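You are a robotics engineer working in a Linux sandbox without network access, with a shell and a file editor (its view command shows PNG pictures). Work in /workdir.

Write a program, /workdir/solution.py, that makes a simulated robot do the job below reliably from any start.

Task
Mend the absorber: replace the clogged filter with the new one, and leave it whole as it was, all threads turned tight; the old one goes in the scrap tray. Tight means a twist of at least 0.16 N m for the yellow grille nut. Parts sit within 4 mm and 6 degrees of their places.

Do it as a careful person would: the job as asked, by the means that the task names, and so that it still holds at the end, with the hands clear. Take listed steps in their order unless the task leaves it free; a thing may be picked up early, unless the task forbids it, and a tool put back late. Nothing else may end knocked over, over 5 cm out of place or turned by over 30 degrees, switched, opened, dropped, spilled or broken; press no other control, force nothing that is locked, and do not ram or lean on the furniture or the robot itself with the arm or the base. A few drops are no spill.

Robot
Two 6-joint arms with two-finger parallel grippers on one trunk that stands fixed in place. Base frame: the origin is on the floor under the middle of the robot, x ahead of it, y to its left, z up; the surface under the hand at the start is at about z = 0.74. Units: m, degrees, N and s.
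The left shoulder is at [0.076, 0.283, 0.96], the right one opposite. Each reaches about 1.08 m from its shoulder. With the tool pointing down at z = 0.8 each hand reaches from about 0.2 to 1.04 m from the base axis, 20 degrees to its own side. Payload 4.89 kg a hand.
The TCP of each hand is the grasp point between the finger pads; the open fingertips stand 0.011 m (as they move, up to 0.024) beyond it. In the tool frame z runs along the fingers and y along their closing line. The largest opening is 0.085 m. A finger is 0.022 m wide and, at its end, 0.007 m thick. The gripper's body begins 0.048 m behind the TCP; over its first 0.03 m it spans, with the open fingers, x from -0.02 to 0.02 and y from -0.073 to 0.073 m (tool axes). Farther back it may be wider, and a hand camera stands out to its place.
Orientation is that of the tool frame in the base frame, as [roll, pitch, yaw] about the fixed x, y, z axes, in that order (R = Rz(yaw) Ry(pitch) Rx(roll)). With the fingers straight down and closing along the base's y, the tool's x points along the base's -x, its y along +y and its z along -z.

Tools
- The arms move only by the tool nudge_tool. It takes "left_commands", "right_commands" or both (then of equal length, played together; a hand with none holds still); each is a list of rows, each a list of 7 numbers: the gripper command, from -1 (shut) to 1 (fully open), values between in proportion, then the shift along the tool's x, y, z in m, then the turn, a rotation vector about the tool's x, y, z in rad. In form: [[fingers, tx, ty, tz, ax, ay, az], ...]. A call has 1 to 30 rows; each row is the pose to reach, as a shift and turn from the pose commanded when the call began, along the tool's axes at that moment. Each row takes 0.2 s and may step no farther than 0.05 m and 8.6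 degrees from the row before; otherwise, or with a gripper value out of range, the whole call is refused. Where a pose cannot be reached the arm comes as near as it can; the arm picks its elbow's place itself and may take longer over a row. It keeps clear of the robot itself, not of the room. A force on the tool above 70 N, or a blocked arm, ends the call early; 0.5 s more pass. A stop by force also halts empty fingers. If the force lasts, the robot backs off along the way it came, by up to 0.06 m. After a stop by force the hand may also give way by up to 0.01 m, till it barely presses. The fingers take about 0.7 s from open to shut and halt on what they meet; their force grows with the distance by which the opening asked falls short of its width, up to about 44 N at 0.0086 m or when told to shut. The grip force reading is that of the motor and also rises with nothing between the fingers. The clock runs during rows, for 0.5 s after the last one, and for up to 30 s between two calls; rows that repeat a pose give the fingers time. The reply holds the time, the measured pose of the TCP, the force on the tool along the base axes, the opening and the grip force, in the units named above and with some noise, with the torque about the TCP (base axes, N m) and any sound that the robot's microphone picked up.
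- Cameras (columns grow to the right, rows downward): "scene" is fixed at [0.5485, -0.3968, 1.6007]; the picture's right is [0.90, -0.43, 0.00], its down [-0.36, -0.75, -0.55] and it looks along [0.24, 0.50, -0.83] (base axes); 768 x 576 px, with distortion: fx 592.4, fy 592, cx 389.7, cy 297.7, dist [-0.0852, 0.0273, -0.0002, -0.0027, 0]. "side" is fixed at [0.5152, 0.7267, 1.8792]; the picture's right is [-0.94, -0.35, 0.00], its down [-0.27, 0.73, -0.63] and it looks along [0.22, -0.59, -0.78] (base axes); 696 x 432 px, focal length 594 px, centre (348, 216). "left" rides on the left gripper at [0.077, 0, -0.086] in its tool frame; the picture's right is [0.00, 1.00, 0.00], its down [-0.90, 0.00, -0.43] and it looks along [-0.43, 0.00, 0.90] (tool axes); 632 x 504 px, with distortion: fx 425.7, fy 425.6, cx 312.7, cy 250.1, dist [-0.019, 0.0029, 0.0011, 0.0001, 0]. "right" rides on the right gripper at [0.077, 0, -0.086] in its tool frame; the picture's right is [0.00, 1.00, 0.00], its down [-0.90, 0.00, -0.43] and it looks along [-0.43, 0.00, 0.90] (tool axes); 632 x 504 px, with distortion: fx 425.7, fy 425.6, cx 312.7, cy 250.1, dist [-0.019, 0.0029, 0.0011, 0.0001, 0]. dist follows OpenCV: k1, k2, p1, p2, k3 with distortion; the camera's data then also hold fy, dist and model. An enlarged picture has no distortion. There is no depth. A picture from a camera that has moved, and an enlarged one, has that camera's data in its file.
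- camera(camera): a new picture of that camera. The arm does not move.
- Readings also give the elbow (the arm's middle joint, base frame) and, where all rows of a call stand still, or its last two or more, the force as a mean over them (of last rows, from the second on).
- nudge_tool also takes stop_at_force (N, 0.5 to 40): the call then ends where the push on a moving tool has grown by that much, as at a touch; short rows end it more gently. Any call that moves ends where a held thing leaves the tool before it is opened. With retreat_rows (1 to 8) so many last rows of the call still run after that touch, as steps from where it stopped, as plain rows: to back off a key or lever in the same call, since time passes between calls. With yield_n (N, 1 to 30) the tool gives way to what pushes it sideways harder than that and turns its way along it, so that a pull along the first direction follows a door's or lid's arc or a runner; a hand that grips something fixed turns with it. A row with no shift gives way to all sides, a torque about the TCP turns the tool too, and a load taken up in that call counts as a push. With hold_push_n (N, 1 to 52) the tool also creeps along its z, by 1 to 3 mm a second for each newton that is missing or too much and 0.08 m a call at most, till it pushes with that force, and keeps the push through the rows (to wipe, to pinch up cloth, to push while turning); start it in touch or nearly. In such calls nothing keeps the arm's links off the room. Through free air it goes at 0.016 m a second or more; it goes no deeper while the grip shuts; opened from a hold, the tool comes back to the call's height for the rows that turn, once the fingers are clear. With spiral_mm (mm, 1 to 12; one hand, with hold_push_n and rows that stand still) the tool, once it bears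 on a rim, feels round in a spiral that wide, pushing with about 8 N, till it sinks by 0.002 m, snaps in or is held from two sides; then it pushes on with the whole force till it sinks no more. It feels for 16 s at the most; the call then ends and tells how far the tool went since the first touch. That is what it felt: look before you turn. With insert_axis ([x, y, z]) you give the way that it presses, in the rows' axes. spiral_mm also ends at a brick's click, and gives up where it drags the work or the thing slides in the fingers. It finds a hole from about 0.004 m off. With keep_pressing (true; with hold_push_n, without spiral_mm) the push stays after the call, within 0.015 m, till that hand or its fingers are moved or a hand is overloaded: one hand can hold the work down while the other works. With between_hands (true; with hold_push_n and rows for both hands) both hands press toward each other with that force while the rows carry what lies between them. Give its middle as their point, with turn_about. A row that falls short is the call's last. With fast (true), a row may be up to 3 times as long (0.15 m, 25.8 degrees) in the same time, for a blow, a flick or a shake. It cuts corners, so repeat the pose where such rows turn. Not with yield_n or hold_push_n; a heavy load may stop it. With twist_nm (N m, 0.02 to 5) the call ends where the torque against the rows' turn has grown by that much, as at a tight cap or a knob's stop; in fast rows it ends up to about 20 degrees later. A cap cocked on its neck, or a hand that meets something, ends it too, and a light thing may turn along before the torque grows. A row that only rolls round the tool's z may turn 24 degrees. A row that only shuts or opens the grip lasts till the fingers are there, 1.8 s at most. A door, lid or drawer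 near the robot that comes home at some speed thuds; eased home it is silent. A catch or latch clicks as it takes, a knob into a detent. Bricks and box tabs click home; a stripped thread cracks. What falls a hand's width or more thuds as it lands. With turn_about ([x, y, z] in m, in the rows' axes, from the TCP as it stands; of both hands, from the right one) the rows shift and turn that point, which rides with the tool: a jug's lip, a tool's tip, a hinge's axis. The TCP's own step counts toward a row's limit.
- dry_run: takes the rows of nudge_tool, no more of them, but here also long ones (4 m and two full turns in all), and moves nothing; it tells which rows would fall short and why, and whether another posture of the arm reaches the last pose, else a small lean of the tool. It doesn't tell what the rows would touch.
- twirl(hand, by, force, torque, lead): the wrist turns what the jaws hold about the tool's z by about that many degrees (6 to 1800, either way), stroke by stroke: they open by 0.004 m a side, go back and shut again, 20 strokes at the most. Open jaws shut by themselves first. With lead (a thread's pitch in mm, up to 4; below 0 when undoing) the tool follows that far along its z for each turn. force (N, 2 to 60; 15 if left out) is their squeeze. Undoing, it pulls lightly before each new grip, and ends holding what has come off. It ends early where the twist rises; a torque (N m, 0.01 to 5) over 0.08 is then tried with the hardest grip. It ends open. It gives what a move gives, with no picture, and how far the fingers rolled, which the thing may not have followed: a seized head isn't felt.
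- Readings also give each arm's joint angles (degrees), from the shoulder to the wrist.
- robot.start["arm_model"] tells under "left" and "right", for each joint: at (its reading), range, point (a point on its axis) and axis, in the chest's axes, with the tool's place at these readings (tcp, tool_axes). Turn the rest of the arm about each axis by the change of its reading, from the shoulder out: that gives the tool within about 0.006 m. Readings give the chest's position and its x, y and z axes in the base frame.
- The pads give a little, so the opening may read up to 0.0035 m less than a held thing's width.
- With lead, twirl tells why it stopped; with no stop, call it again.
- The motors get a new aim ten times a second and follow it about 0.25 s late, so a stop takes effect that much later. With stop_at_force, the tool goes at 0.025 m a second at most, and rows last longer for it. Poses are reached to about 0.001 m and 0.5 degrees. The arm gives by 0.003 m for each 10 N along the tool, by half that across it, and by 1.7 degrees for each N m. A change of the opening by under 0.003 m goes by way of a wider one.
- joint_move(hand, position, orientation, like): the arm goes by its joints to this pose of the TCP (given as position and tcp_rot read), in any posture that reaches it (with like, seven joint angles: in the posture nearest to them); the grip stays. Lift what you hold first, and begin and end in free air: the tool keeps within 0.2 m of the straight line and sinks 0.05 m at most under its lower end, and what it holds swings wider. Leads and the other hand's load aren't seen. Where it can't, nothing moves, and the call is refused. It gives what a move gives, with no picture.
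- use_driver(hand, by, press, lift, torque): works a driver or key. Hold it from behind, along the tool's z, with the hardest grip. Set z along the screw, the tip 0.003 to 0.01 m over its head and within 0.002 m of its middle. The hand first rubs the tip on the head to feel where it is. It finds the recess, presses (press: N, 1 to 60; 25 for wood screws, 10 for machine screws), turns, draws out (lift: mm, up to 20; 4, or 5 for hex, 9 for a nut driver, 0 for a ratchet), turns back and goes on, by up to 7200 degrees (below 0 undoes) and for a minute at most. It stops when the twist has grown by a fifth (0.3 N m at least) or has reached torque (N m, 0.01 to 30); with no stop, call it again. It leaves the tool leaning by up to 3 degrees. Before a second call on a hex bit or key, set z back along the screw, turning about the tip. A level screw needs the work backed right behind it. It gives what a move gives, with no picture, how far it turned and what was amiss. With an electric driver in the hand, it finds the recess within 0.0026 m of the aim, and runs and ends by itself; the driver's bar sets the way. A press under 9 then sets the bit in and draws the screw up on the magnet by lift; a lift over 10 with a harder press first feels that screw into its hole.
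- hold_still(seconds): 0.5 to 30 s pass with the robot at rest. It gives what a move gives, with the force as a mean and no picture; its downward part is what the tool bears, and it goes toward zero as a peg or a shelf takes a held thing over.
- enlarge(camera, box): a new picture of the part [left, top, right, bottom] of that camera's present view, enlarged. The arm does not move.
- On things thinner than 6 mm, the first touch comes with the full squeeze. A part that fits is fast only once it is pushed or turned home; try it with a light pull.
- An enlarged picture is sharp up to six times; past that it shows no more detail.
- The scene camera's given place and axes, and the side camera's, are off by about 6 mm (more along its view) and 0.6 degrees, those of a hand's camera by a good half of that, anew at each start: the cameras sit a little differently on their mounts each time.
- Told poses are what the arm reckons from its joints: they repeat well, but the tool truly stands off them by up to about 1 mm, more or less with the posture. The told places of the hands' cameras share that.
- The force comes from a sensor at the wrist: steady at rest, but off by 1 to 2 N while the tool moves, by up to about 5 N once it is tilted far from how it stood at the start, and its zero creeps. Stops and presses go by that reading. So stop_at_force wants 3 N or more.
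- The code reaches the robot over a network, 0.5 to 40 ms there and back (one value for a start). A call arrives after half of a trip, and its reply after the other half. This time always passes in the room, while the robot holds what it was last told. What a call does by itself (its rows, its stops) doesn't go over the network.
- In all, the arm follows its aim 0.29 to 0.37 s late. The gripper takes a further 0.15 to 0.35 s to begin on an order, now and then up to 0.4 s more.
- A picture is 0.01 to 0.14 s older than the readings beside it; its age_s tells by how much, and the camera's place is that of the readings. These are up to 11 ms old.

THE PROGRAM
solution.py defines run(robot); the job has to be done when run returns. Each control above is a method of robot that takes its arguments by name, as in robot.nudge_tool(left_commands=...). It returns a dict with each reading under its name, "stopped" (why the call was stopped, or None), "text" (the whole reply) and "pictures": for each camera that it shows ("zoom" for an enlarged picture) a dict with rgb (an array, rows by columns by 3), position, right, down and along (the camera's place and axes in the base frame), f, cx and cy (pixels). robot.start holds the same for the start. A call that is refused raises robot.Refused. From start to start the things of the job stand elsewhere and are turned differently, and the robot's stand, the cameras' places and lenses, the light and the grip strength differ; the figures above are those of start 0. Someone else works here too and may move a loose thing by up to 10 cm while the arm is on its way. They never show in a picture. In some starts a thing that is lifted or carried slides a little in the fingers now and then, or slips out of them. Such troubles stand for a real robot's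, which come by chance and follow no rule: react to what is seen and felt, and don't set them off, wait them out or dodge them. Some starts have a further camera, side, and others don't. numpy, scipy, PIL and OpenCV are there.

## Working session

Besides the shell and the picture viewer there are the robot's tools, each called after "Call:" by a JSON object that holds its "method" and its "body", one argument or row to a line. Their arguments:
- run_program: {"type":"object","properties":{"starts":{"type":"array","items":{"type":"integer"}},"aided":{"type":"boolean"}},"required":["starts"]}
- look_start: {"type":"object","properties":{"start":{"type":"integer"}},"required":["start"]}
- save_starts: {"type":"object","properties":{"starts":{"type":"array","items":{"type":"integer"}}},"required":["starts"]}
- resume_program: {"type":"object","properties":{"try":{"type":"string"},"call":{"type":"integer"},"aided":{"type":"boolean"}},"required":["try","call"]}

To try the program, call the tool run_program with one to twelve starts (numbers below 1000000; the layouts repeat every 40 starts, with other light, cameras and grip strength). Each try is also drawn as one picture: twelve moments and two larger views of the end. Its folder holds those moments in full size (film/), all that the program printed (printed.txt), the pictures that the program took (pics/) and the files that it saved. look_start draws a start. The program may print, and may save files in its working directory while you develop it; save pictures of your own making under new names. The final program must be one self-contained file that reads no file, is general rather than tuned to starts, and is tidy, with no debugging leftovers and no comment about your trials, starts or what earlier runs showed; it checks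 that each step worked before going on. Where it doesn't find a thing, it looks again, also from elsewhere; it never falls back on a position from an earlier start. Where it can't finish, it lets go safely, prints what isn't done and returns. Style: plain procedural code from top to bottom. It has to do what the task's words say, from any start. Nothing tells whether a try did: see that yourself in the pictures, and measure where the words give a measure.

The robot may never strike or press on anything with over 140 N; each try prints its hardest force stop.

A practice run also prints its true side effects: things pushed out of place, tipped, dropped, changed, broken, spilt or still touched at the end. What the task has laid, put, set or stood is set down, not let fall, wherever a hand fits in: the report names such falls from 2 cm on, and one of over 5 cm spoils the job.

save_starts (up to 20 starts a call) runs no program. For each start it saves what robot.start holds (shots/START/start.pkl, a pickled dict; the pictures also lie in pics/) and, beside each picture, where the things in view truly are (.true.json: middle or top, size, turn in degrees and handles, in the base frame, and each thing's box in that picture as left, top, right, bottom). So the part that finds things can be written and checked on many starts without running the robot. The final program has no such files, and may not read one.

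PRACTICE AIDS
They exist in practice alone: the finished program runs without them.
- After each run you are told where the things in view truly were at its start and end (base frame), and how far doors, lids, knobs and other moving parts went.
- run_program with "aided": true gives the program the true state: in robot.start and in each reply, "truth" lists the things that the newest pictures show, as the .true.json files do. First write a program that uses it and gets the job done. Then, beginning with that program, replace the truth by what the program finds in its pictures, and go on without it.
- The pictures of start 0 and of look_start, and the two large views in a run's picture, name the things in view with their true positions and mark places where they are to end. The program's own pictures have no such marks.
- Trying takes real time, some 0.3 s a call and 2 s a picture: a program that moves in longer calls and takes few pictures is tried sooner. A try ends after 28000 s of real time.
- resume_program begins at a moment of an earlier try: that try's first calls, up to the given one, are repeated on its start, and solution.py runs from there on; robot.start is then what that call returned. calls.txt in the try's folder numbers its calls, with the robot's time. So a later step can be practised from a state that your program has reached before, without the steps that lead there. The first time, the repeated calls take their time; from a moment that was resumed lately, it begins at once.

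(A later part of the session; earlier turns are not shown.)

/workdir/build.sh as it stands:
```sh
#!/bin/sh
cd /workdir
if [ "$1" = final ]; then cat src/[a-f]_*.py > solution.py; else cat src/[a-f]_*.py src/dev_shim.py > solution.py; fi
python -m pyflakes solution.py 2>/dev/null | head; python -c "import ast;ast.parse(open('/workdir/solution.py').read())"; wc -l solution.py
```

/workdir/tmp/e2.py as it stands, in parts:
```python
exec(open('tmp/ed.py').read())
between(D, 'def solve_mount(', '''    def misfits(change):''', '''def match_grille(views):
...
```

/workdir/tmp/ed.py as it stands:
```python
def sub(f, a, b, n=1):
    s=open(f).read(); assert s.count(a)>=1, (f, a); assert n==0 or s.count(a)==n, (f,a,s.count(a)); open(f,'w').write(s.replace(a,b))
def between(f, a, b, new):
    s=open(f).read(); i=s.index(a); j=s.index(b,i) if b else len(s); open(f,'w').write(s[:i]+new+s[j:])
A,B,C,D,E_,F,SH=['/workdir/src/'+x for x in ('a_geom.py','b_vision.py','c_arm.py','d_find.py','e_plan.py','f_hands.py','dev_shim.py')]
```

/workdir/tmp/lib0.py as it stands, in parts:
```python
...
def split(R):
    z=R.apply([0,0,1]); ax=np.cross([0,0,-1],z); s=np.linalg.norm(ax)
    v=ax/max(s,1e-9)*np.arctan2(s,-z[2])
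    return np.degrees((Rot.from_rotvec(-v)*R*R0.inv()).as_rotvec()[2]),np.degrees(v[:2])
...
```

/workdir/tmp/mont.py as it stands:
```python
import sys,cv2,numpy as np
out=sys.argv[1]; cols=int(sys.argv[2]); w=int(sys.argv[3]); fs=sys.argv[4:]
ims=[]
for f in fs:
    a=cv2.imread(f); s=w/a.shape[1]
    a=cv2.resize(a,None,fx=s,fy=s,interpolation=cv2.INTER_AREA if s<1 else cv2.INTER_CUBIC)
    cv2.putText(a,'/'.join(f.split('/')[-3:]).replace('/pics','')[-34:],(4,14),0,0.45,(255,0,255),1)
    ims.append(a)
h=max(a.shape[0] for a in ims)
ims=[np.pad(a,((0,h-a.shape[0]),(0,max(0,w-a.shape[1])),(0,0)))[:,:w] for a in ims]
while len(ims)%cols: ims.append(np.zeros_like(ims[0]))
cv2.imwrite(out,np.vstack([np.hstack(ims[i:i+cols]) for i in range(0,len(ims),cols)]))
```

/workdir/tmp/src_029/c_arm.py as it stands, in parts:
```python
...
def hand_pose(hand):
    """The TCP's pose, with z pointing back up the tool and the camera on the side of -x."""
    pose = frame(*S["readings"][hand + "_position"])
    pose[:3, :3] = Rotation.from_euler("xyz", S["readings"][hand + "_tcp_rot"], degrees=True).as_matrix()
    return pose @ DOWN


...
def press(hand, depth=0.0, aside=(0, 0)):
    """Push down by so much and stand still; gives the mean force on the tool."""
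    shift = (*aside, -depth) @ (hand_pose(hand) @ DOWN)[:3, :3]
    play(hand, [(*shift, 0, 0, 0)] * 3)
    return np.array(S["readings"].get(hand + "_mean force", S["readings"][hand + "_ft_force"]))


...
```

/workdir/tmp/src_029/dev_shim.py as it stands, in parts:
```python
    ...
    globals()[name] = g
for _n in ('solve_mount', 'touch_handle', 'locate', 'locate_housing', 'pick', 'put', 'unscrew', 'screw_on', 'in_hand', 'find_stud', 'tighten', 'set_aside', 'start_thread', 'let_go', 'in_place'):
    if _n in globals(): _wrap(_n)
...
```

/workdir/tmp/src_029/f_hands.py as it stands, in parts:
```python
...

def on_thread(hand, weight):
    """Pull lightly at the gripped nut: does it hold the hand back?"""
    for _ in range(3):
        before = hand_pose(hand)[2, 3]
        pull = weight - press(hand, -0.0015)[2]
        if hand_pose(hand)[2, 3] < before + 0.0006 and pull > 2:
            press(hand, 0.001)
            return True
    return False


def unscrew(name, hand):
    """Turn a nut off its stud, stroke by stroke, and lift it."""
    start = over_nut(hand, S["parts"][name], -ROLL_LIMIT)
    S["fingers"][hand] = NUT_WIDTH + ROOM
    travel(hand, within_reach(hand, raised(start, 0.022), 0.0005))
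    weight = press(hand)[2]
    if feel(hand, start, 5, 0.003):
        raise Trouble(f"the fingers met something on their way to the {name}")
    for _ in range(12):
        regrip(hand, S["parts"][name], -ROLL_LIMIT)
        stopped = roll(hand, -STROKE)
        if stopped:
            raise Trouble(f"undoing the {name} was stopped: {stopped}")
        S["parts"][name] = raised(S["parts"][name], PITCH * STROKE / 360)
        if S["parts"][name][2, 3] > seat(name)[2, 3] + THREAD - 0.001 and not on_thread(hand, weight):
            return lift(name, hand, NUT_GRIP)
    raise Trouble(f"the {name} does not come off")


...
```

View /workdir/runs/029_start217/film.png

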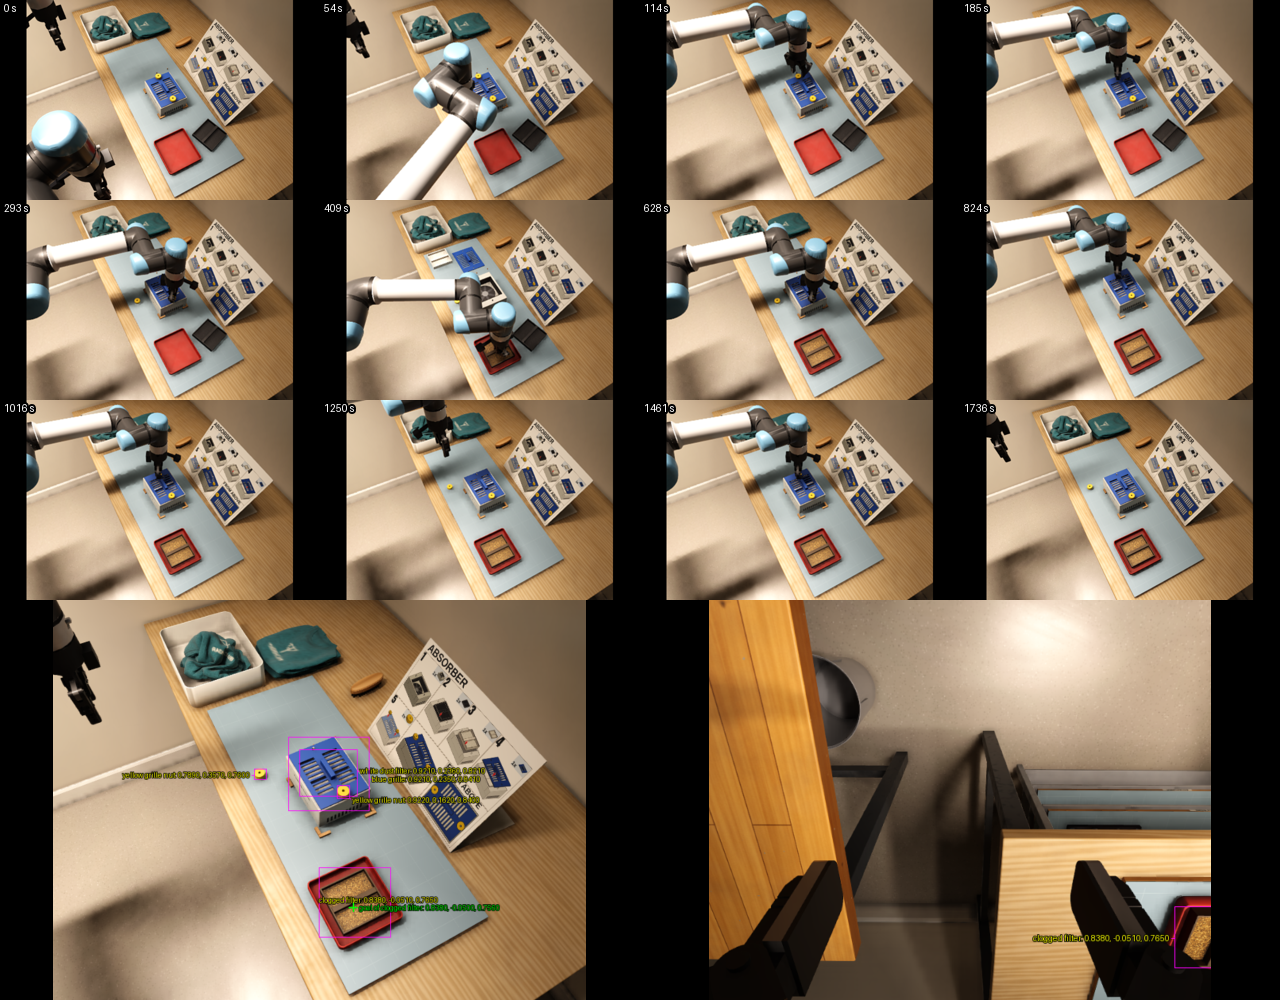

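```bash
cd /workdir; grep camera runs/029_start217/calls.txt | awk '{printf "%s@%s ",$1,$2}'; echo; ls runs/029_start217/pics/*.png | xargs -n1 basename | tr '\n' ' '; cat runs/029_start217/printed.txt | head
```

```text
3@5.2 5@10.9 7@12.7 9@14.2 11@17.5 14@23.6 22@52.2 24@53.6 26@55.3 28@57.6 31@73.5 34@80.1 37@90.7 40@101.6 43@109.3 93@217.3 95@219.0 146@327.5 148@329.7 150@333.8 156@345.3 161@355.8 163@359.0 165@362.1 171@374.4 176@383.1 178@386.7 180@389.7 182@393.4 188@405.1 193@414.7 195@416.4 198@425.1 201@435.2 208@448.9 213@459.0 215@461.7 217@464.7 223@475.4 231@490.0 233@493.6 235@497.9 237@501.9 243@513.9 250@525.8 252@528.9 254@533.4 256@537.0 262@548.0 269@561.2 271@563.7 273@565.8 280@579.2 337@685.9 339@687.7 341@690.0 348@703.5 360@727.2 378@772.0 380@779.8 382@782.5 384@798.9 391@812.6 408@832.5 425@852.3 442@872.2 459@892.1 483@930.0 485@939.2 487@942.3 489@962.9 496@978.3 513@998.3 530@1018.2 547@1038.2 561@1054.6 585@1091.2 587@1099.9 589@1102.6 591@1124.2 597@1134.1 614@1154.1 631@1174.0 648@1193.8 665@1213.5 689@1250.4 691@1257.2 693@1260.3 695@1279.3 702@1293.0 719@1313.0 736@1332.9 753@1352.6 770@1372.7 794@1410.7 796@1418.8 798@1421.9 800@1439.6 807@1454.0 824@1473.9 841@1494.0 858@1513.6 875@1533.6 899@1571.6 901@1580.0 903@1582.7 905@1602.1 912@1617.0 929@1637.0 946@1656.9 963@1676.8 980@1696.8 
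000_left.png 000_right.png 000_scene.png 000_side.png 004_left.png 007_left.png 009_left.png 011_left.png 014_left.png 018_left.png 029_right.png 032_right.png 034_right.png 036_right.png 040_left.png 044_right.png 048_left.png 052_right.png 056_left.png 1008_left.png 1025_left.png 1042_left.png 117_left.png 120_left.png 178_left.png 180_left.png 182_left.png 189_left.png 194_left.png 196_left.png 198_left.png 205_left.png 210_left.png 213_left.png 215_left.png 217_left.png 223_left.png 229_left.png 231_left.png 234_right.png 238_left.png 245_left.png 251_left.png 253_left.png 255_left.png 261_left.png 270_left.png 272_left.png 274_left.png 276_left.png 283_left.png 290_left.png 292_left.png 294_left.png 297_left.png 303_left.png 310_left.png 312_left.png 315_left.png 322_left.png 382_left.png 384_left.png 386_left.png 394_left.png 406_left.png 425_left.png 427_left.png 430_left.png 432_left.png 439_left.png 457_left.png 474_left.png 492_left.png 509_left.png 534_left.png 536_left.png 538_left.png 540_left.png 548_left.png 565_left.png 583_left.png 600_left.png 614_left.png 639_left.png 641_left.png 643_left.png 645_left.png 652_left.png 669_left.png 686_left.png 704_left.png 721_left.png 746_left.png 748_left.png 750_left.png 752_left.png 759_left.png 776_left.png 794_left.png 811_left.png 828_left.png 853_left.png 855_left.png 857_left.png 859_left.png 866_left.png 884_left.png 901_left.png 918_left.png 935_left.png 960_left.png 962_left.png 964_left.png 966_left.png 973_left.png 991_left.png Starting over with the left nut: the left nut has slid in the fingers.
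Starting over with the left nut: the left nut does not catch on its thread.
Starting over with the left nut: the left nut does not catch on its thread.
Starting over with the left nut: the left nut does not catch on its thread.
Starting over with the left nut: the left nut does not catch on its thread.
Starting over with the left nut: the left nut does not catch on its thread.
Stopped: the left nut does not catch on its thread.
Not done: left nut to the housing.
```

```bash
cd /workdir && P=runs/029_start217/pics; python tmp/mont.py tmp/m.jpg 3 600 $P/322_left.png $P/394_left.png $P/406_left.png $P/425_left.png $P/439_left.png $P/457_left.png; sed -n '341,379p' runs/029_start217/calls.txt | awk '{printf "%s@%s%s ",$1,$2,($4=="camera"?"C":"")}'
```

```text
341@690.0C 342@691.2 343@693.7 344@695.3 345@697.2 346@702.2 347@703.5 348@703.5C 349@705.0 350@706.2 351@707.5 352@709.0 353@710.3 354@713.7 355@715.0 356@716.2 357@717.5 358@722.5 359@727.2 360@727.2C 361@732.7 362@733.7 363@736.5 364@738.5 365@741.6 366@744.4 367@746.4 368@749.8 369@752.6 370@754.6 371@758.3 372@761.0 373@763.0 374@765.8 375@767.5 376@768.9 377@772.0 378@772.0C 379@779.8 
```

View /workdir/tmp/m.jpg

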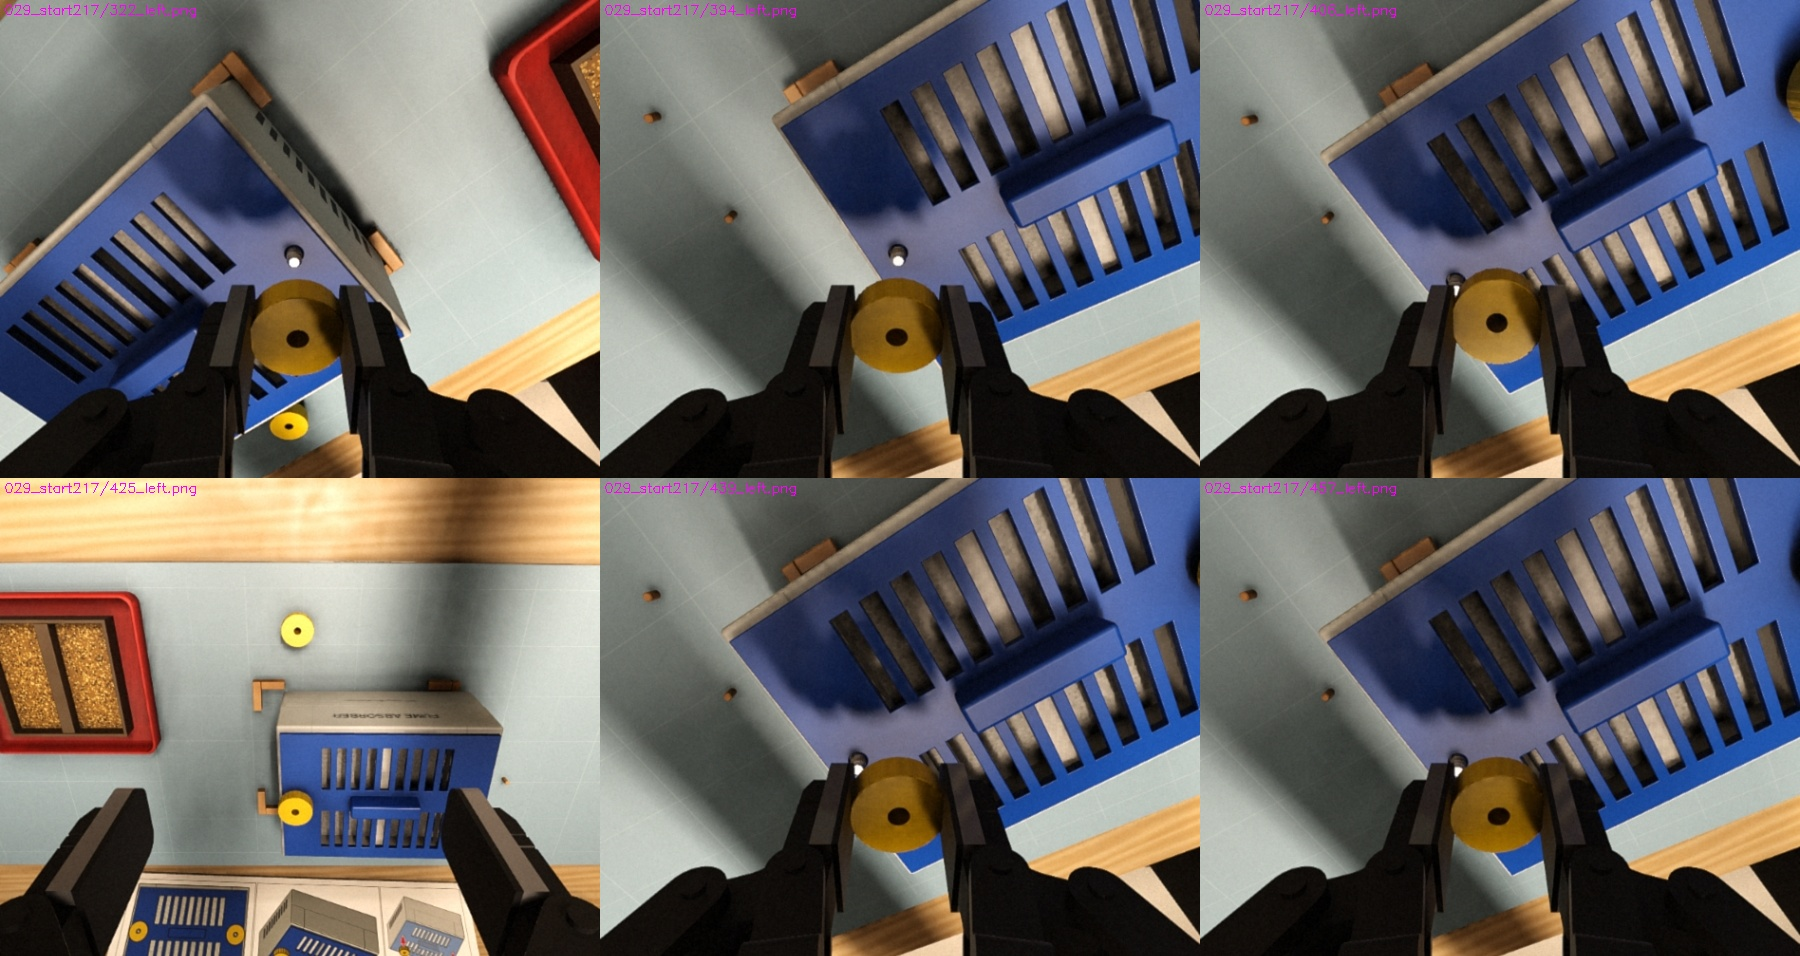

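```bash
cd /workdir && cat > solution.py <<'EOF'
import numpy as np
def show(tag, r):
    print(tag, r['left_position'], r['left_tcp_rot'], 'F', r.get('left_mean force', r['left_ft_force']), 'T', r['left_torque'], 'w', r['left_grip_width'], r['left_grasp_force'], r['stopped'])
def truth(robot):
    r = robot.camera(camera='scene'); r2 = robot.camera(camera='left')
    seen = set()
    for t in r.get('truth', []) + r2.get('truth', []):
        k = (t['name'], tuple(t.get('centre', ())))
        if t['name'] in ('blue grille', 'yellow grille nut') and k not in seen:
            seen.add(k); print('    ', t['name'], t.get('centre'), t.get('yaw'), t.get('tilt'))
def run(robot):
    show('start', robot.start); truth(robot)
    for k in range(9):
        show('pull %d' % k, robot.nudge_tool(left_commands=[[-1, 0, 0, -0.0015, 0, 0, 0]] * 3))
        if k in (2, 5, 8): truth(robot)
EOF
```

```text
(no output)
```

Call:
{"method": "resume_program", "body": {
  "try": "029_start217",
  "call": 354,
  "aided": true
}}

```text
start 217: the program ran to its end; ended at 725 s after 17 calls; force stops 0; side effects: absorber nut0 is still touched; picture: runs/030_start217/film.png
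truly, at the start (base frame, m): new filter middle [1.004, -0.05, 0.761], turned 108.0 degrees; white dust filter middle [0.92, 0.22, 0.817], turned -90.0 degrees; blue grille middle [0.92, 0.22, 0.837], turned -90.0 degrees; yellow grille nut middle [0.92, 0.293, 0.839], turned -90.0 degrees; yellow grille nut middle [0.92, 0.147, 0.839], turned -90.0 degrees; scrap tray top [0.838, -0.05, 0.756], turned -90.0 degrees; scrap tray middle [0.838, -0.05, 0.763], turned -90.0 degrees
truly, at the end (base frame, m): new filter middle [0.921, 0.221, 0.805], turned 90.0 degrees; white dust filter middle [0.921, 0.22, 0.823], turned -90.0 degrees; blue grille middle [0.921, 0.219, 0.843], turned -90.0 degrees; yellow grille nut middle [0.92, 0.291, 0.855], turned -74.0 degrees; yellow grille nut middle [0.921, 0.146, 0.84], turned -69.0 degrees; clogged filter middle [0.838, -0.051, 0.765], turned -90.0 degrees; scrap tray top [0.838, -0.05, 0.756], turned -90.0 degrees; absorber housing middle [0.92, 0.222, 0.801], turned -90.0 degrees; absorber work board middle [0.91, 0.22, 0.75], turned -90.0 degrees; absorber leaflet middle [1.204, 0.162, 0.873], turned -93.0 degrees; scrap tray middle [0.838, -0.05, 0.763], turned -90.0 degrees; clothes brush middle [1.205, 0.53, 0.757], turned -170.0 degrees
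start [0.9209, 0.2923, 0.8616] [-179.8, 0.1, 30.2] F [-0.4, 2.2, -4.7] T [0.04, -0.33, 0.03] w 0.0269 31.2 None
     blue grille [0.921, 0.219, 0.837] -90.0 0
     yellow grille nut [0.92, 0.292, 0.844] -75.0 0
     yellow grille nut [0.92, 0.146, 0.839] -70.0 0
pull 0 [0.9213, 0.2919, 0.8621] [-179.7, 0.1, 30.5] F [-0.49, 1.72, -6.1] T [0.18, -0.22, -0.04] w 0.0269 30.6 None
pull 1 [0.921, 0.291, 0.8633] [-179.5, 0.0, 30.6] F [0.07, 0.4, -8.55] T [0.29, -0.08, -0.03] w 0.0269 30.4 None
pull 2 [0.9212, 0.2908, 0.8642] [-179.4, 0.1, 30.7] F [-0.7, -1.93, -10.26] T [0.29, -0.06, -0.03] w 0.0269 30.8 None
     blue grille [0.921, 0.217, 0.839] -90.0 1
     yellow grille nut [0.92, 0.29, 0.847] -75.0 1
     yellow grille nut [0.92, 0.145, 0.839] -70.0 1
pull 3 [0.9212, 0.2906, 0.8659] [-179.3, 0.2, 30.7] F [-0.91, -2.02, -10.75] T [0.37, 0.01, -0.03] w 0.0269 31.0 None
pull 4 [0.921, 0.2907, 0.8671] [-179.3, 0.1, 30.6] F [-1.14, -2.48, -11.42] T [0.45, 0.02, -0.03] w 0.0269 31.0 None
pull 5 [0.9211, 0.2907, 0.8672] [-179.5, 0.2, 30.6] F [-2.23, -3.9, -13.36] T [0.27, -0.09, -0.03] w 0.0269 30.6 None
     blue grille [0.921, 0.217, 0.84] -90.0 2
     yellow grille nut [0.92, 0.29, 0.85] -75.0 2
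     yellow grille nut [0.92, 0.144, 0.839] -70.0 2
pull 6 [0.9212, 0.2906, 0.8676] [-179.5, 0.3, 30.6] F [-2.09, -4.22, -14.62] T [0.14, -0.08, 0.01] w 0.0273 30.3 None
pull 7 [0.9211, 0.2899, 0.8686] [-179.6, 0.3, 30.6] F [-0.21, -5.09, -16.32] T [0.1, -0.12, -0.02] w 0.0273 30.4 None
pull 8 [0.921, 0.2911, 0.8732] [-179.0, 0.2, 30.7] F [-0.95, -2.04, -11.6] T [0.45, 0.18, 0.02] w 0.0273 31.2 None
     blue grille [0.921, 0.219, 0.843] -90.0 4
     yellow grille nut [0.92, 0.291, 0.855] -74.0 4
     yellow grille nut [0.921, 0.146, 0.84] -69.0 4
```

```bash
cd /workdir && cp tmp/final_029.py solution.py && cat > tmp/p6.py <<'EOF'
import re,glob,numpy as np,collections
def parse(l):
    m=re.match(r'   (\d+) t\d+ \w n(\d+) \[(\S+) (\S+) (\S+)\].* F\[(\S+), (\S+), (\S+)\] Tz(\S+) w(\S+) q6 (\S+) (.*)',l)
    return m and dict(n=int(m[1]),rows=int(m[2]),z=float(m[5]),F=np.array([float(m[6]),float(m[7]),float(m[8])]),w=float(m[10]),q=float(m[11]),rest=m[12])
out=collections.defaultdict(list)
for d in sorted(glob.glob('runs/019*')+glob.glob('runs/02[0-8]_*')):
    try: L=open(d+'/log.txt').read().split('\n')
    except: continue
    i=0
    while i<len(L):
        m=re.match(r'> (unscrew|start_thread)',L[i]); i+=1
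        if not m: continue
        C=[]
        while i<len(L) and not L[i].startswith(('< start_thread','! ','> set_aside','snapshot','> tighten')):
            c=parse(L[i]); i+=1
            if c: C.append(c)
        weight=None
        for k,c in enumerate(C[:-1]):
            if m[1]=='unscrew':
                if weight is None and c['rows']==3: weight=c['F'][2]
                isroll=c['rows']==14 and c['w']<0.03 and c['q']>0 if 0 else (c['rows']==14 and c['w']<0.03 and k>0 and abs(c['q']-C[k-1]['q'])>200)
            else:
                if c['rows']==3 and 'stop_at_force' in C[k+1]['rest'] and k and not C[k-1]['rows']==3 and 'stop_at' not in C[k-1]['rest']: weight=c['F'][2]
                isroll='twist_nm' in c['rest']
            if isroll and weight is not None:
                seq=[];p=c
                for e in C[k+1:k+5]:
                    if e['rows']!=3 or e['w']>0.03: break
                    seq.append((round((e['z']-p['z'])*1e3,1),round(weight-e['F'][2],1))); p=e
                if seq:
                    held=len(seq)==4 or (len(seq)>=2 and seq[-2][0]<0.6 and seq[-2][1]>2)
                    out[m[1],held].append((d[5:],c['n'],round(weight-c['F'][2],1),seq[:-1] if held else seq,round(c['z'],4)))
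for k,v in out.items():
    print(k,len(v))
    if k[1]:
        print('  tries',collections.Counter(len(x[3]) for x in v)); 
        print('  first pull pct',np.percentile([x[3][0][1] for x in v],[0,1,5,50,95,100]),'last',np.percentile([x[3][-1][1] for x in v],[0,1,5,50,95,100]),'after roll',np.percentile([x[2] for x in v],[0,1,5,50,95,100]))
        for x in [x for x in v if len(x[3])>1][:12]: print('    ',x)
    else:
        v.sort(key=lambda x:-max(s[1] for s in x[3]))
        print('  max pull pct',np.percentile([max(s[1] for s in x[3]) for x in v],[0,50,90,99,100]))
        for x in v[:10]: print('    ',x)
EOF
python tmp/p6.py | sed 's/np.float64//g' | cut -c1-190
```

```text
('unscrew', np.True_) 114
  tries Counter({2: 98, 1: 15, 3: 1})
  first pull pct [-1.7   -1.187 -0.835  0.1    2.3    2.9  ] last [2.1 2.1 2.2 4.5 5.3 6.7] after roll [-4.1   -3.674 -3.2   -2.3   -0.395  0.7  ]
     ('019_start0', 76, (-2.4), [(0.0, (-0.1)), (0.0, (2.5))], 0.8619)
     ('019_start1', 76, (-1.7), [(0.0, (-0.1)), (0.1, (3.5))], 0.8629)
     ('019_start1', 128, (-1.1), [(0.0, (1.9)), (0.0, (3.8))], 0.8622)
     ('019_start29', 127, (-1.6), [(0.0, (1.3)), (0.0, (4.7))], 0.8613)
     ('019_start4', 76, (-2.3), [(0.0, (-0.7)), (0.0, (3.0))], 0.8635)
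     ('019_start4', 128, (-1.3), [(0.0, (0.7)), (0.0, (4.2))], 0.8631)
     ('020_start10', 74, (-2.6), [(0.0, (-0.4)), (0.0, (4.3))], 0.8629)
     ('020_start10', 126, (-2.0), [(0.0, (-0.1)), (0.0, (4.5))], 0.8623)
     ('020_start11', 72, (-2.5), [(0.0, (-0.4)), (0.0, (4.8))], 0.862)
     ('020_start11', 124, (-3.3), [(0.0, (-0.8)), (0.0, (4.6))], 0.8617)
     ('020_start17', 74, (-3.7), [(0.0, (-1.2)), (0.0, (3.8))], 0.8627)
     ('020_start17', 126, (-2.3), [(0.0, (0.8)), (0.0, (4.9))], 0.8625)
('unscrew', False) 116
  max pull pct [-0.8    0.55   1.     1.655  2.   ]
     ('024_start113', 74, (-2.8), [(0.0, (2.0)), (0.0, (0.5))], 0.8627)
     ('019_start1', 136, (-2.4), [(0.5, (1.4)), (1.5, (1.7)), (1.8, (0.7))], 0.8632)
     ('023_start78', 179, (-2.6), [(0.0, (-0.3)), (2.2, (1.2)), (1.6, (1.4))], 0.8635)
     ('020_start20', 132, (0.5), [(1.2, (1.0)), (1.7, (0.9)), (0.8, (1.3))], 0.8632)
     ('022_start20', 136, (-1.8), [(0.0, (0.4)), (2.6, (1.3)), (1.0, (0.8))], 0.863)
     ('020_start36', 131, (-1.4), [(1.1, (1.2)), (0.9, (1.1)), (2.1, (1.1))], 0.8633)
     ('024_start134', 80, (-2.3), [(0.8, (0.4)), (1.2, (1.2)), (2.0, (0.5))], 0.8636)
     ('023_start65', 167, (0.5), [(0.9, (1.0)), (1.5, (1.1)), (1.3, (0.8))], 0.8632)
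     ('020_start20', 80, (-1.1), [(1.0, (1.0)), (0.9, (0.6)), (2.0, (0.4))], 0.8635)
     ('020_start36', 80, (-2.3), [(0.0, (-0.0)), (2.1, (1.0)), (1.6, (0.8))], 0.8634)
```

```bash
cd /workdir && awk '/^> start_thread/{c++} c==2{print; if(/^< start_thread/) exit}' runs/028_start201/log.txt | cut -c1-175; sed -i "s/if c\['rows'\]==3 and 'stop_at_force' in C\[k+1\]\['rest'\] and k and not C\[k-1\]\['rows'\]==3 and 'stop_at' not in C\[k-1\]\['rest'\]: weight/if c['rows']==3 and 'stop_at_force' in C[k+1]['rest'] and k>1 and c['z']>0.866 and 'stop_at' not in C[k-1]['rest']: weight/" tmp/p6.py; python tmp/p6.py | sed 's/np.float64//g' | cut -c1-190 | awk '/^\(/{f=/start_thread/} f'
```

```text
> start_thread left nut left
   351 t775 l n22 [0.7949 0.1370 0.8921] yaw 108.7 lean -0.0 0.4 F[1.1, -0.1, 0.4] Tz0.01 w0.0272 q6 120  
   352 t777 l n6 [0.8193 0.1436 0.8921] yaw 139.1 lean -0.1 0.1 F[0.6, -0.4, 0.6] Tz0.0 w0.0272 q6 150  
   353 picture left
  true in hand left nut [-0.0003 -0.0008 -0.0181] yaw -118.0 tilt 1 nominal [0.0000 0.0000 -0.0097] yaw 30.0 lean 0.0 0.0
  nominal [0.0000 0.0000 -0.0097] yaw 30.0 lean 0.0 0.0
> in_hand left
< in_hand [-0.0001 0.0001 -0.0097] yaw 30.0 lean 0.0 0.0
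  agreement [1.   0.75]
> find_stud left nut
< find_stud [0.8199 0.1416 0.8475] yaw 0.0 lean 0.0 0.0
   354 t778 l n4 [0.8198 0.1412 0.8712] yaw 139.6 lean -0.1 0.1 F[0.7, 0.1, 0.7] Tz0.02 w0.0272 q6 150  
   355 t780 l n3 [0.8197 0.1412 0.8712] yaw 139.6 lean -0.1 0.1 F[0.71, 0.2, 0.95] Tz0.02 w0.0272 q6 150  
   356 t781 l n3 [0.8198 0.1412 0.8712] yaw 139.6 lean -0.1 0.1 F[0.93, 0.34, 1.01] Tz0.03 w0.0272 q6 150  
   357 t783 l n7 [0.8191 0.1417 0.8628] yaw 139.6 lean -0.0 0.1 F[-2.6, 1.5, 2.3] Tz0.01 w0.0272 q6 150 {'stop_at_force': 4} STOP stopped in row 6 (left hand): touch; the comm
   358 t784 l n3 [0.8192 0.1417 0.8628] yaw 139.6 lean -0.1 0.2 F[-2.75, 1.8, 3.8] Tz0.03 w0.0272 q6 150  
   359 t788 l n14 [0.8194 0.1417 0.8621] yaw -160.4 lean 0.1 0.0 F[0.9, 0.6, 0.9] Tz0.04 w0.0272 q6 -150 {'twist_nm': 0.1} 
   360 t789 l n3 [0.8194 0.1417 0.8621] yaw -160.5 lean 0.0 -0.1 F[1.05, 0.28, -1.83] Tz0.05 w0.0272 q6 -150  
   361 t791 l n3 [0.8194 0.1417 0.8621] yaw -160.5 lean 0.0 -0.1 F[0.04, 0.0, -0.71] Tz0.0 w0.0272 q6 -150  
< start_thread [0.8199 0.1416 0.8475] yaw 0.0 lean 0.0 0.0
('start_thread', np.True_) 94
  tries Counter({2: 59, 1: 30, 3: 5})
  first pull pct [-1.5   -1.407 -0.135  1.55   5.37   7.4  ] last [2.1  2.1  2.2  4.4  6.67 7.5 ] after roll [-4.5   -4.221 -3.535 -2.1    3.035  3.9  ]
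     ('019_start0', 347, (-2.0), [(0.0, (1.4)), (0.0, (3.3))], 0.8618)
     ('019_start1', 294, (-1.3), [(0.0, (-0.1)), (0.0, (3.5))], 0.8619)
     ('019_start29', 272, (-1.7), [(0.0, (1.4)), (0.0, (2.9))], 0.8609)
     ('019_start29', 343, (-2.3), [(0.1, (1.2)), (0.0, (3.0))], 0.8619)
     ('019_start4', 325, (-2.8), [(0.1, (-1.5)), (0.1, (0.6)), (-0.1, (4.4))], 0.8634)
     ('019_start4', 418, (-2.8), [(0.0, (-1.2)), (0.0, (1.1)), (-0.2, (4.4))], 0.8634)
     ('020_start10', 281, (-2.1), [(0.1, (1.8)), (0.0, (5.3))], 0.8614)
     ('020_start10', 348, (-2.7), [(0.0, (0.8)), (0.0, (3.0))], 0.8616)
     ('020_start2', 291, (-2.8), [(0.0, (0.6)), (0.0, (4.5))], 0.8611)
     ('020_start21', 399, (-3.1), [(0.0, (1.0)), (0.0, (4.8))], 0.8614)
     ('020_start21', 466, (-0.4), [(0.0, (1.0)), (0.0, (2.8))], 0.8612)
     ('020_start22', 273, (-2.8), [(0.0, (1.4)), (0.1, (5.0))], 0.8628)
('start_thread', False) 9
  max pull pct [0.    0.9   1.76  1.976 2.   ]
     ('023_start65', 478, (-2.8), [(0.0, (2.0)), (0.0, (0.9))], 0.8619)
     ('022_start38', 631, (-2.9), [(0.1, (-1.1)), (1.0, (1.1)), (1.2, (1.7))], 0.8641)
     ('022_start38', 643, (0.6), [(2.0, (1.4)), (1.4, (0.9)), (0.9, (1.2))], 0.8626)
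     ('022_start38', 562, (-3.4), [(0.1, (-0.5)), (1.1, (0.4)), (1.6, (0.9))], 0.8645)
     ('023_start41', 503, (-4.2), [(0.0, (-0.2)), (0.4, (0.9)), (2.6, (0.4))], 0.8622)
     ('020_start32', 359, (0.6), [(1.9, (0.7)), (0.8, (0.6)), (2.1, (0.5))], 0.863)
     ('023_start41', 491, (-3.8), [(0.0, (-0.6)), (1.3, (0.2)), (1.0, (0.1))], 0.8623)
     ('022_start38', 608, (-6.4), [(0.4, (-3.3)), (0.1, (-0.8)), (1.4, (0.1))], 0.8647)
     ('022_start38', 585, (-4.4), [(0.1, (-2.8)), (0.0, (-1.0)), (2.0, (0.0))], 0.8642)
```

```bash
cd /workdir && cat > tmp/e3.py <<'EOF'
exec(open('tmp/ed.py').read())
between(F, 'def on_thread(', 'def unscrew(', '''def on_thread(hand, weight):
    """Pull at the gripped nut, too lightly to lift the absorber: does it hold the hand back or come clear?"""
    clear = hand_pose(hand)[2, 3] + 0.005
    for steps in range(1, 9):
        if weight - press(hand, -0.0015)[2] > 2.5:
            press(hand, 0.0015 * steps)
            return True
        if hand_pose(hand)[2, 3] > clear:
            break
    return False


''')
sub(SH, "'find_stud', 'tighten',", "'find_stud', 'on_thread', 'tighten',")
EOF
python tmp/e3.py && ./build.sh && echo "PROBE = True" >> solution.py
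```

```text
1629 solution.py
```

Call:
{"method": "run_program", "body": {
  "starts": [217,216,220,221,215,257],
  "aided": true
}}

```text
start 217: the program ran to its end; ended at 860 s after 442 calls; force stops 0; side effects: none; picture: runs/031_start217/film.png
truly, at the start (base frame, m): new filter middle [1.004, -0.05, 0.761], turned 108.0 degrees; white dust filter middle [0.92, 0.22, 0.817], turned -90.0 degrees; blue grille middle [0.92, 0.22, 0.837], turned -90.0 degrees; yellow grille nut middle [0.92, 0.293, 0.839], turned -90.0 degrees; yellow grille nut middle [0.92, 0.147, 0.839], turned -90.0 degrees; scrap tray top [0.838, -0.05, 0.756], turned -90.0 degrees; scrap tray middle [0.838, -0.05, 0.763], turned -90.0 degrees
truly, at the end (base frame, m): new filter middle [0.921, 0.218, 0.799], turned 90.0 degrees; white dust filter middle [0.921, 0.219, 0.817], turned -90.0 degrees; blue grille middle [0.92, 0.219, 0.837], turned -90.0 degrees; yellow grille nut middle [0.92, 0.292, 0.839], turned -134.0 degrees; yellow grille nut middle [0.92, 0.146, 0.839], turned -44.0 degrees; clogged filter middle [0.839, -0.05, 0.765], turned -90.0 degrees; scrap tray top [0.838, -0.05, 0.756], turned -90.0 degrees; absorber housing middle [0.92, 0.219, 0.795], turned -90.0 degrees; absorber work board middle [0.91, 0.22, 0.75], turned -90.0 degrees; absorber leaflet middle [1.204, 0.162, 0.873], turned -93.0 degrees; scrap tray middle [0.838, -0.05, 0.763], turned -90.0 degrees; clothes brush middle [1.205, 0.53, 0.757], turned -170.0 degrees
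The filter is changed, the absorber is whole and both nuts are tight.
probe right nut [-0.22, -0.23, -0.23, -0.21, -0.14, -0.16, -0.11, -0.15, -0.13, -0.11, -0.08, -0.09, -0.07, -0.07]
probe left nut [0.34]

start 216: the program ran to its end; ended at 862 s after 425 calls; force stops 0; side effects: none; picture: runs/031_start216/film.png
truly, at the start (base frame, m): new filter middle [0.905, -0.075, 0.761], turned -90.0 degrees; white dust filter middle [0.82, 0.12, 0.817], turned -90.0 degrees; blue grille middle [0.82, 0.12, 0.837], turned -90.0 degrees; yellow grille nut middle [0.82, 0.193, 0.839], turned -90.0 degrees; yellow grille nut middle [0.82, 0.047, 0.839], turned -90.0 degrees; scrap tray top [0.738, -0.15, 0.756], turned -90.0 degrees; scrap tray middle [0.738, -0.15, 0.763], turned -90.0 degrees; absorber housing middle [0.82, 0.12, 0.795], turned -90.0 degrees; absorber work board middle [0.81, 0.12, 0.75], turned -90.0 degrees
truly, at the end (base frame, m): new filter middle [0.821, 0.119, 0.799], turned -90.0 degrees; white dust filter middle [0.821, 0.119, 0.817], turned -90.0 degrees; blue grille middle [0.82, 0.119, 0.837], turned -90.0 degrees; yellow grille nut middle [0.82, 0.192, 0.839], turned -69.0 degrees; yellow grille nut middle [0.82, 0.046, 0.839], turned -15.0 degrees; clogged filter middle [0.738, -0.151, 0.765], turned -90.0 degrees; scrap tray top [0.738, -0.15, 0.756], turned -90.0 degrees; absorber housing middle [0.82, 0.119, 0.795], turned -90.0 degrees; absorber work board middle [0.81, 0.12, 0.75], turned -90.0 degrees; absorber leaflet middle [1.111, 0.053, 0.873], turned -97.0 degrees; scrap tray middle [0.738, -0.15, 0.763], turned -90.0 degrees; clothes brush middle [1.105, 0.43, 0.757], turned -170.0 degrees
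The filter is changed, the absorber is whole and both nuts are tight.
probe right nut [-0.22, -0.25, -0.19, -0.12, -0.15, -0.11, -0.15, -0.07, -0.08, -0.1, -0.06, -0.07, -0.05, -0.05]
probe left nut [0.3]

start 220: the program ran to its end; ended at 855 s after 440 calls; force stops 0; side effects: none; picture: runs/031_start220/film.png
truly, at the start (base frame, m): new filter middle [1.005, 0.025, 0.761], turned -90.0 degrees; white dust filter middle [0.92, 0.22, 0.817], turned -90.0 degrees; blue grille middle [0.92, 0.22, 0.837], turned -90.0 degrees; yellow grille nut middle [0.92, 0.293, 0.839], turned -90.0 degrees; yellow grille nut middle [0.92, 0.147, 0.839], turned -90.0 degrees; scrap tray top [0.838, -0.05, 0.756], turned -90.0 degrees; absorber housing middle [0.92, 0.22, 0.795], turned -90.0 degrees
truly, at the end (base frame, m): new filter middle [0.92, 0.219, 0.799], turned -90.0 degrees; white dust filter middle [0.921, 0.218, 0.817], turned -90.0 degrees; blue grille middle [0.921, 0.22, 0.837], turned -90.0 degrees; yellow grille nut middle [0.92, 0.292, 0.839], turned -81.0 degrees; yellow grille nut middle [0.92, 0.146, 0.839], turned -58.0 degrees; clogged filter middle [0.839, -0.051, 0.765], turned -90.0 degrees; scrap tray top [0.838, -0.051, 0.756], turned -90.0 degrees; absorber housing middle [0.92, 0.219, 0.795], turned -90.0 degrees; absorber work board middle [0.91, 0.219, 0.75], turned -90.0 degrees; absorber leaflet middle [1.224, 0.227, 0.873], turned -93.0 degrees; scrap tray middle [0.838, -0.051, 0.763], turned -90.0 degrees; clothes brush middle [1.205, 0.53, 0.757], turned -170.0 degrees
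The filter is changed, the absorber is whole and both nuts are tight.
probe right nut [-0.34, -0.35, -0.35, -0.29, -0.15, -0.18, -0.27, -0.25, -0.22, -0.13, -0.2, -0.09, -0.18, -0.12]
probe left nut [0.34]

start 221: the program ran to its end; ended at 764 s after 313 calls; force stops 0; side effects: none; picture: runs/031_start221/film.png
truly, at the start (base frame, m): new filter middle [1.005, 0.025, 0.761], turned -90.0 degrees; white dust filter middle [0.92, 0.22, 0.817], turned -90.0 degrees; blue grille middle [0.92, 0.22, 0.837], turned -90.0 degrees; yellow grille nut middle [0.92, 0.293, 0.839], turned -90.0 degrees; yellow grille nut middle [0.92, 0.147, 0.839], turned -90.0 degrees; scrap tray top [0.838, -0.05, 0.756], turned -90.0 degrees; absorber housing middle [0.92, 0.22, 0.795], turned -90.0 degrees; absorber work board middle [0.91, 0.22, 0.75], turned -90.0 degrees
truly, at the end (base frame, m): new filter middle [0.92, 0.219, 0.799], turned -90.0 degrees; white dust filter middle [0.92, 0.22, 0.817], turned -90.0 degrees; blue grille middle [1.007, 0.527, 0.762], turned -89.0 degrees; yellow grille nut middle [0.788, 0.259, 0.76], turned 61.0 degrees; yellow grille nut middle [0.788, 0.176, 0.76], turned 72.0 degrees; clogged filter middle [0.839, -0.05, 0.765], turned -90.0 degrees; scrap tray top [0.838, -0.05, 0.756], turned -90.0 degrees
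Starting over with the dust filter: the dust filter did not come up with the fingers.
Starting over with the grille: the fingers shut to 0.0000 m, which is not the grille.
Starting over with the grille: neither hand can grip the grille where it lies.
Starting over with the grille: neither hand can grip the grille where it lies.
Starting over with the grille: neither hand can grip the grille where it lies.
Starting over with the grille: neither hand can grip the grille where it lies.
Starting over with the grille: neither hand can grip the grille where it lies.
Stopped: neither hand can grip the grille where it lies.
Not done: grille to the housing, right nut to the housing, left nut to the housing.

start 215: the program ran to its end; ended at 862 s after 429 calls; force stops 0; side effects: none; picture: runs/031_start215/film.png
truly, at the start (base frame, m): new filter middle [0.955, -0.175, 0.761], turned -90.0 degrees; white dust filter middle [0.87, 0.02, 0.817], turned -90.0 degrees; blue grille middle [0.87, 0.02, 0.837], turned -90.0 degrees; yellow grille nut middle [0.87, 0.093, 0.839], turned -90.0 degrees; yellow grille nut middle [0.87, -0.053, 0.839], turned -90.0 degrees; scrap tray top [0.788, -0.25, 0.756], turned -90.0 degrees; scrap tray middle [0.788, -0.25, 0.763], turned -90.0 degrees
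truly, at the end (base frame, m): new filter middle [0.871, 0.019, 0.799], turned -90.0 degrees; white dust filter middle [0.871, 0.019, 0.817], turned -90.0 degrees; blue grille middle [0.871, 0.019, 0.837], turned -90.0 degrees; yellow grille nut middle [0.87, 0.092, 0.839], turned -74.0 degrees; yellow grille nut middle [0.87, -0.054, 0.839], turned -50.0 degrees; clogged filter middle [0.788, -0.25, 0.765], turned -90.0 degrees; scrap tray top [0.788, -0.25, 0.756], turned -90.0 degrees; absorber housing middle [0.87, 0.019, 0.795], turned -90.0 degrees; absorber work board middle [0.86, 0.02, 0.75], turned -90.0 degrees; absorber leaflet middle [1.173, -0.01, 0.873], turned -99.0 degrees; scrap tray middle [0.788, -0.25, 0.763], turned -90.0 degrees; clothes brush middle [1.155, 0.33, 0.757], turned -170.0 degrees
The filter is changed, the absorber is whole and both nuts are tight.
probe right nut [-0.23, -0.3, -0.23, -0.19, -0.17, -0.06, -0.03, -0.11, -0.14, -0.09, -0.07, -0.09, -0.08, -0.06]
probe left nut [0.38]

start 257: the program ran to its end; ended at 853 s after 438 calls; force stops 0; side effects: none; picture: runs/031_start257/film.png
truly, at the start (base frame, m): new filter middle [1.004, -0.05, 0.761], turned 108.0 degrees; white dust filter middle [0.92, 0.22, 0.817], turned -90.0 degrees; blue grille middle [0.92, 0.22, 0.837], turned -90.0 degrees; yellow grille nut middle [0.92, 0.293, 0.839], turned -90.0 degrees; yellow grille nut middle [0.92, 0.147, 0.839], turned -90.0 degrees; scrap tray top [0.838, -0.05, 0.756], turned -90.0 degrees; absorber housing middle [0.92, 0.22, 0.795], turned -90.0 degrees; absorber work board middle [0.91, 0.22, 0.75], turned -90.0 degrees; scrap tray middle [0.838, -0.05, 0.763], turned -90.0 degrees
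truly, at the end (base frame, m): new filter middle [0.921, 0.218, 0.799], turned 90.0 degrees; white dust filter middle [0.921, 0.22, 0.817], turned -91.0 degrees; blue grille middle [0.92, 0.219, 0.837], turned -90.0 degrees; yellow grille nut middle [0.921, 0.292, 0.839], turned -78.0 degrees; yellow grille nut middle [0.92, 0.146, 0.839], turned -51.0 degrees; clogged filter middle [0.838, -0.051, 0.765], turned -90.0 degrees; scrap tray top [0.838, -0.05, 0.756], turned -90.0 degrees; absorber housing middle [0.92, 0.219, 0.795], turned -90.0 degrees; absorber work board middle [0.91, 0.22, 0.75], turned -90.0 degrees; absorber leaflet middle [1.204, 0.162, 0.873], turned -93.0 degrees; scrap tray middle [0.838, -0.05, 0.763], turned -90.0 degrees; clothes brush middle [1.205, 0.53, 0.757], turned -170.0 degrees
The filter is changed, the absorber is whole and both nuts are tight.
probe right nut [-0.28, -0.27, -0.28, -0.27, -0.23, -0.23, -0.23, -0.18, -0.14, -0.1, -0.11, -0.13, -0.04, -0.08]
probe left nut [0.27]
```

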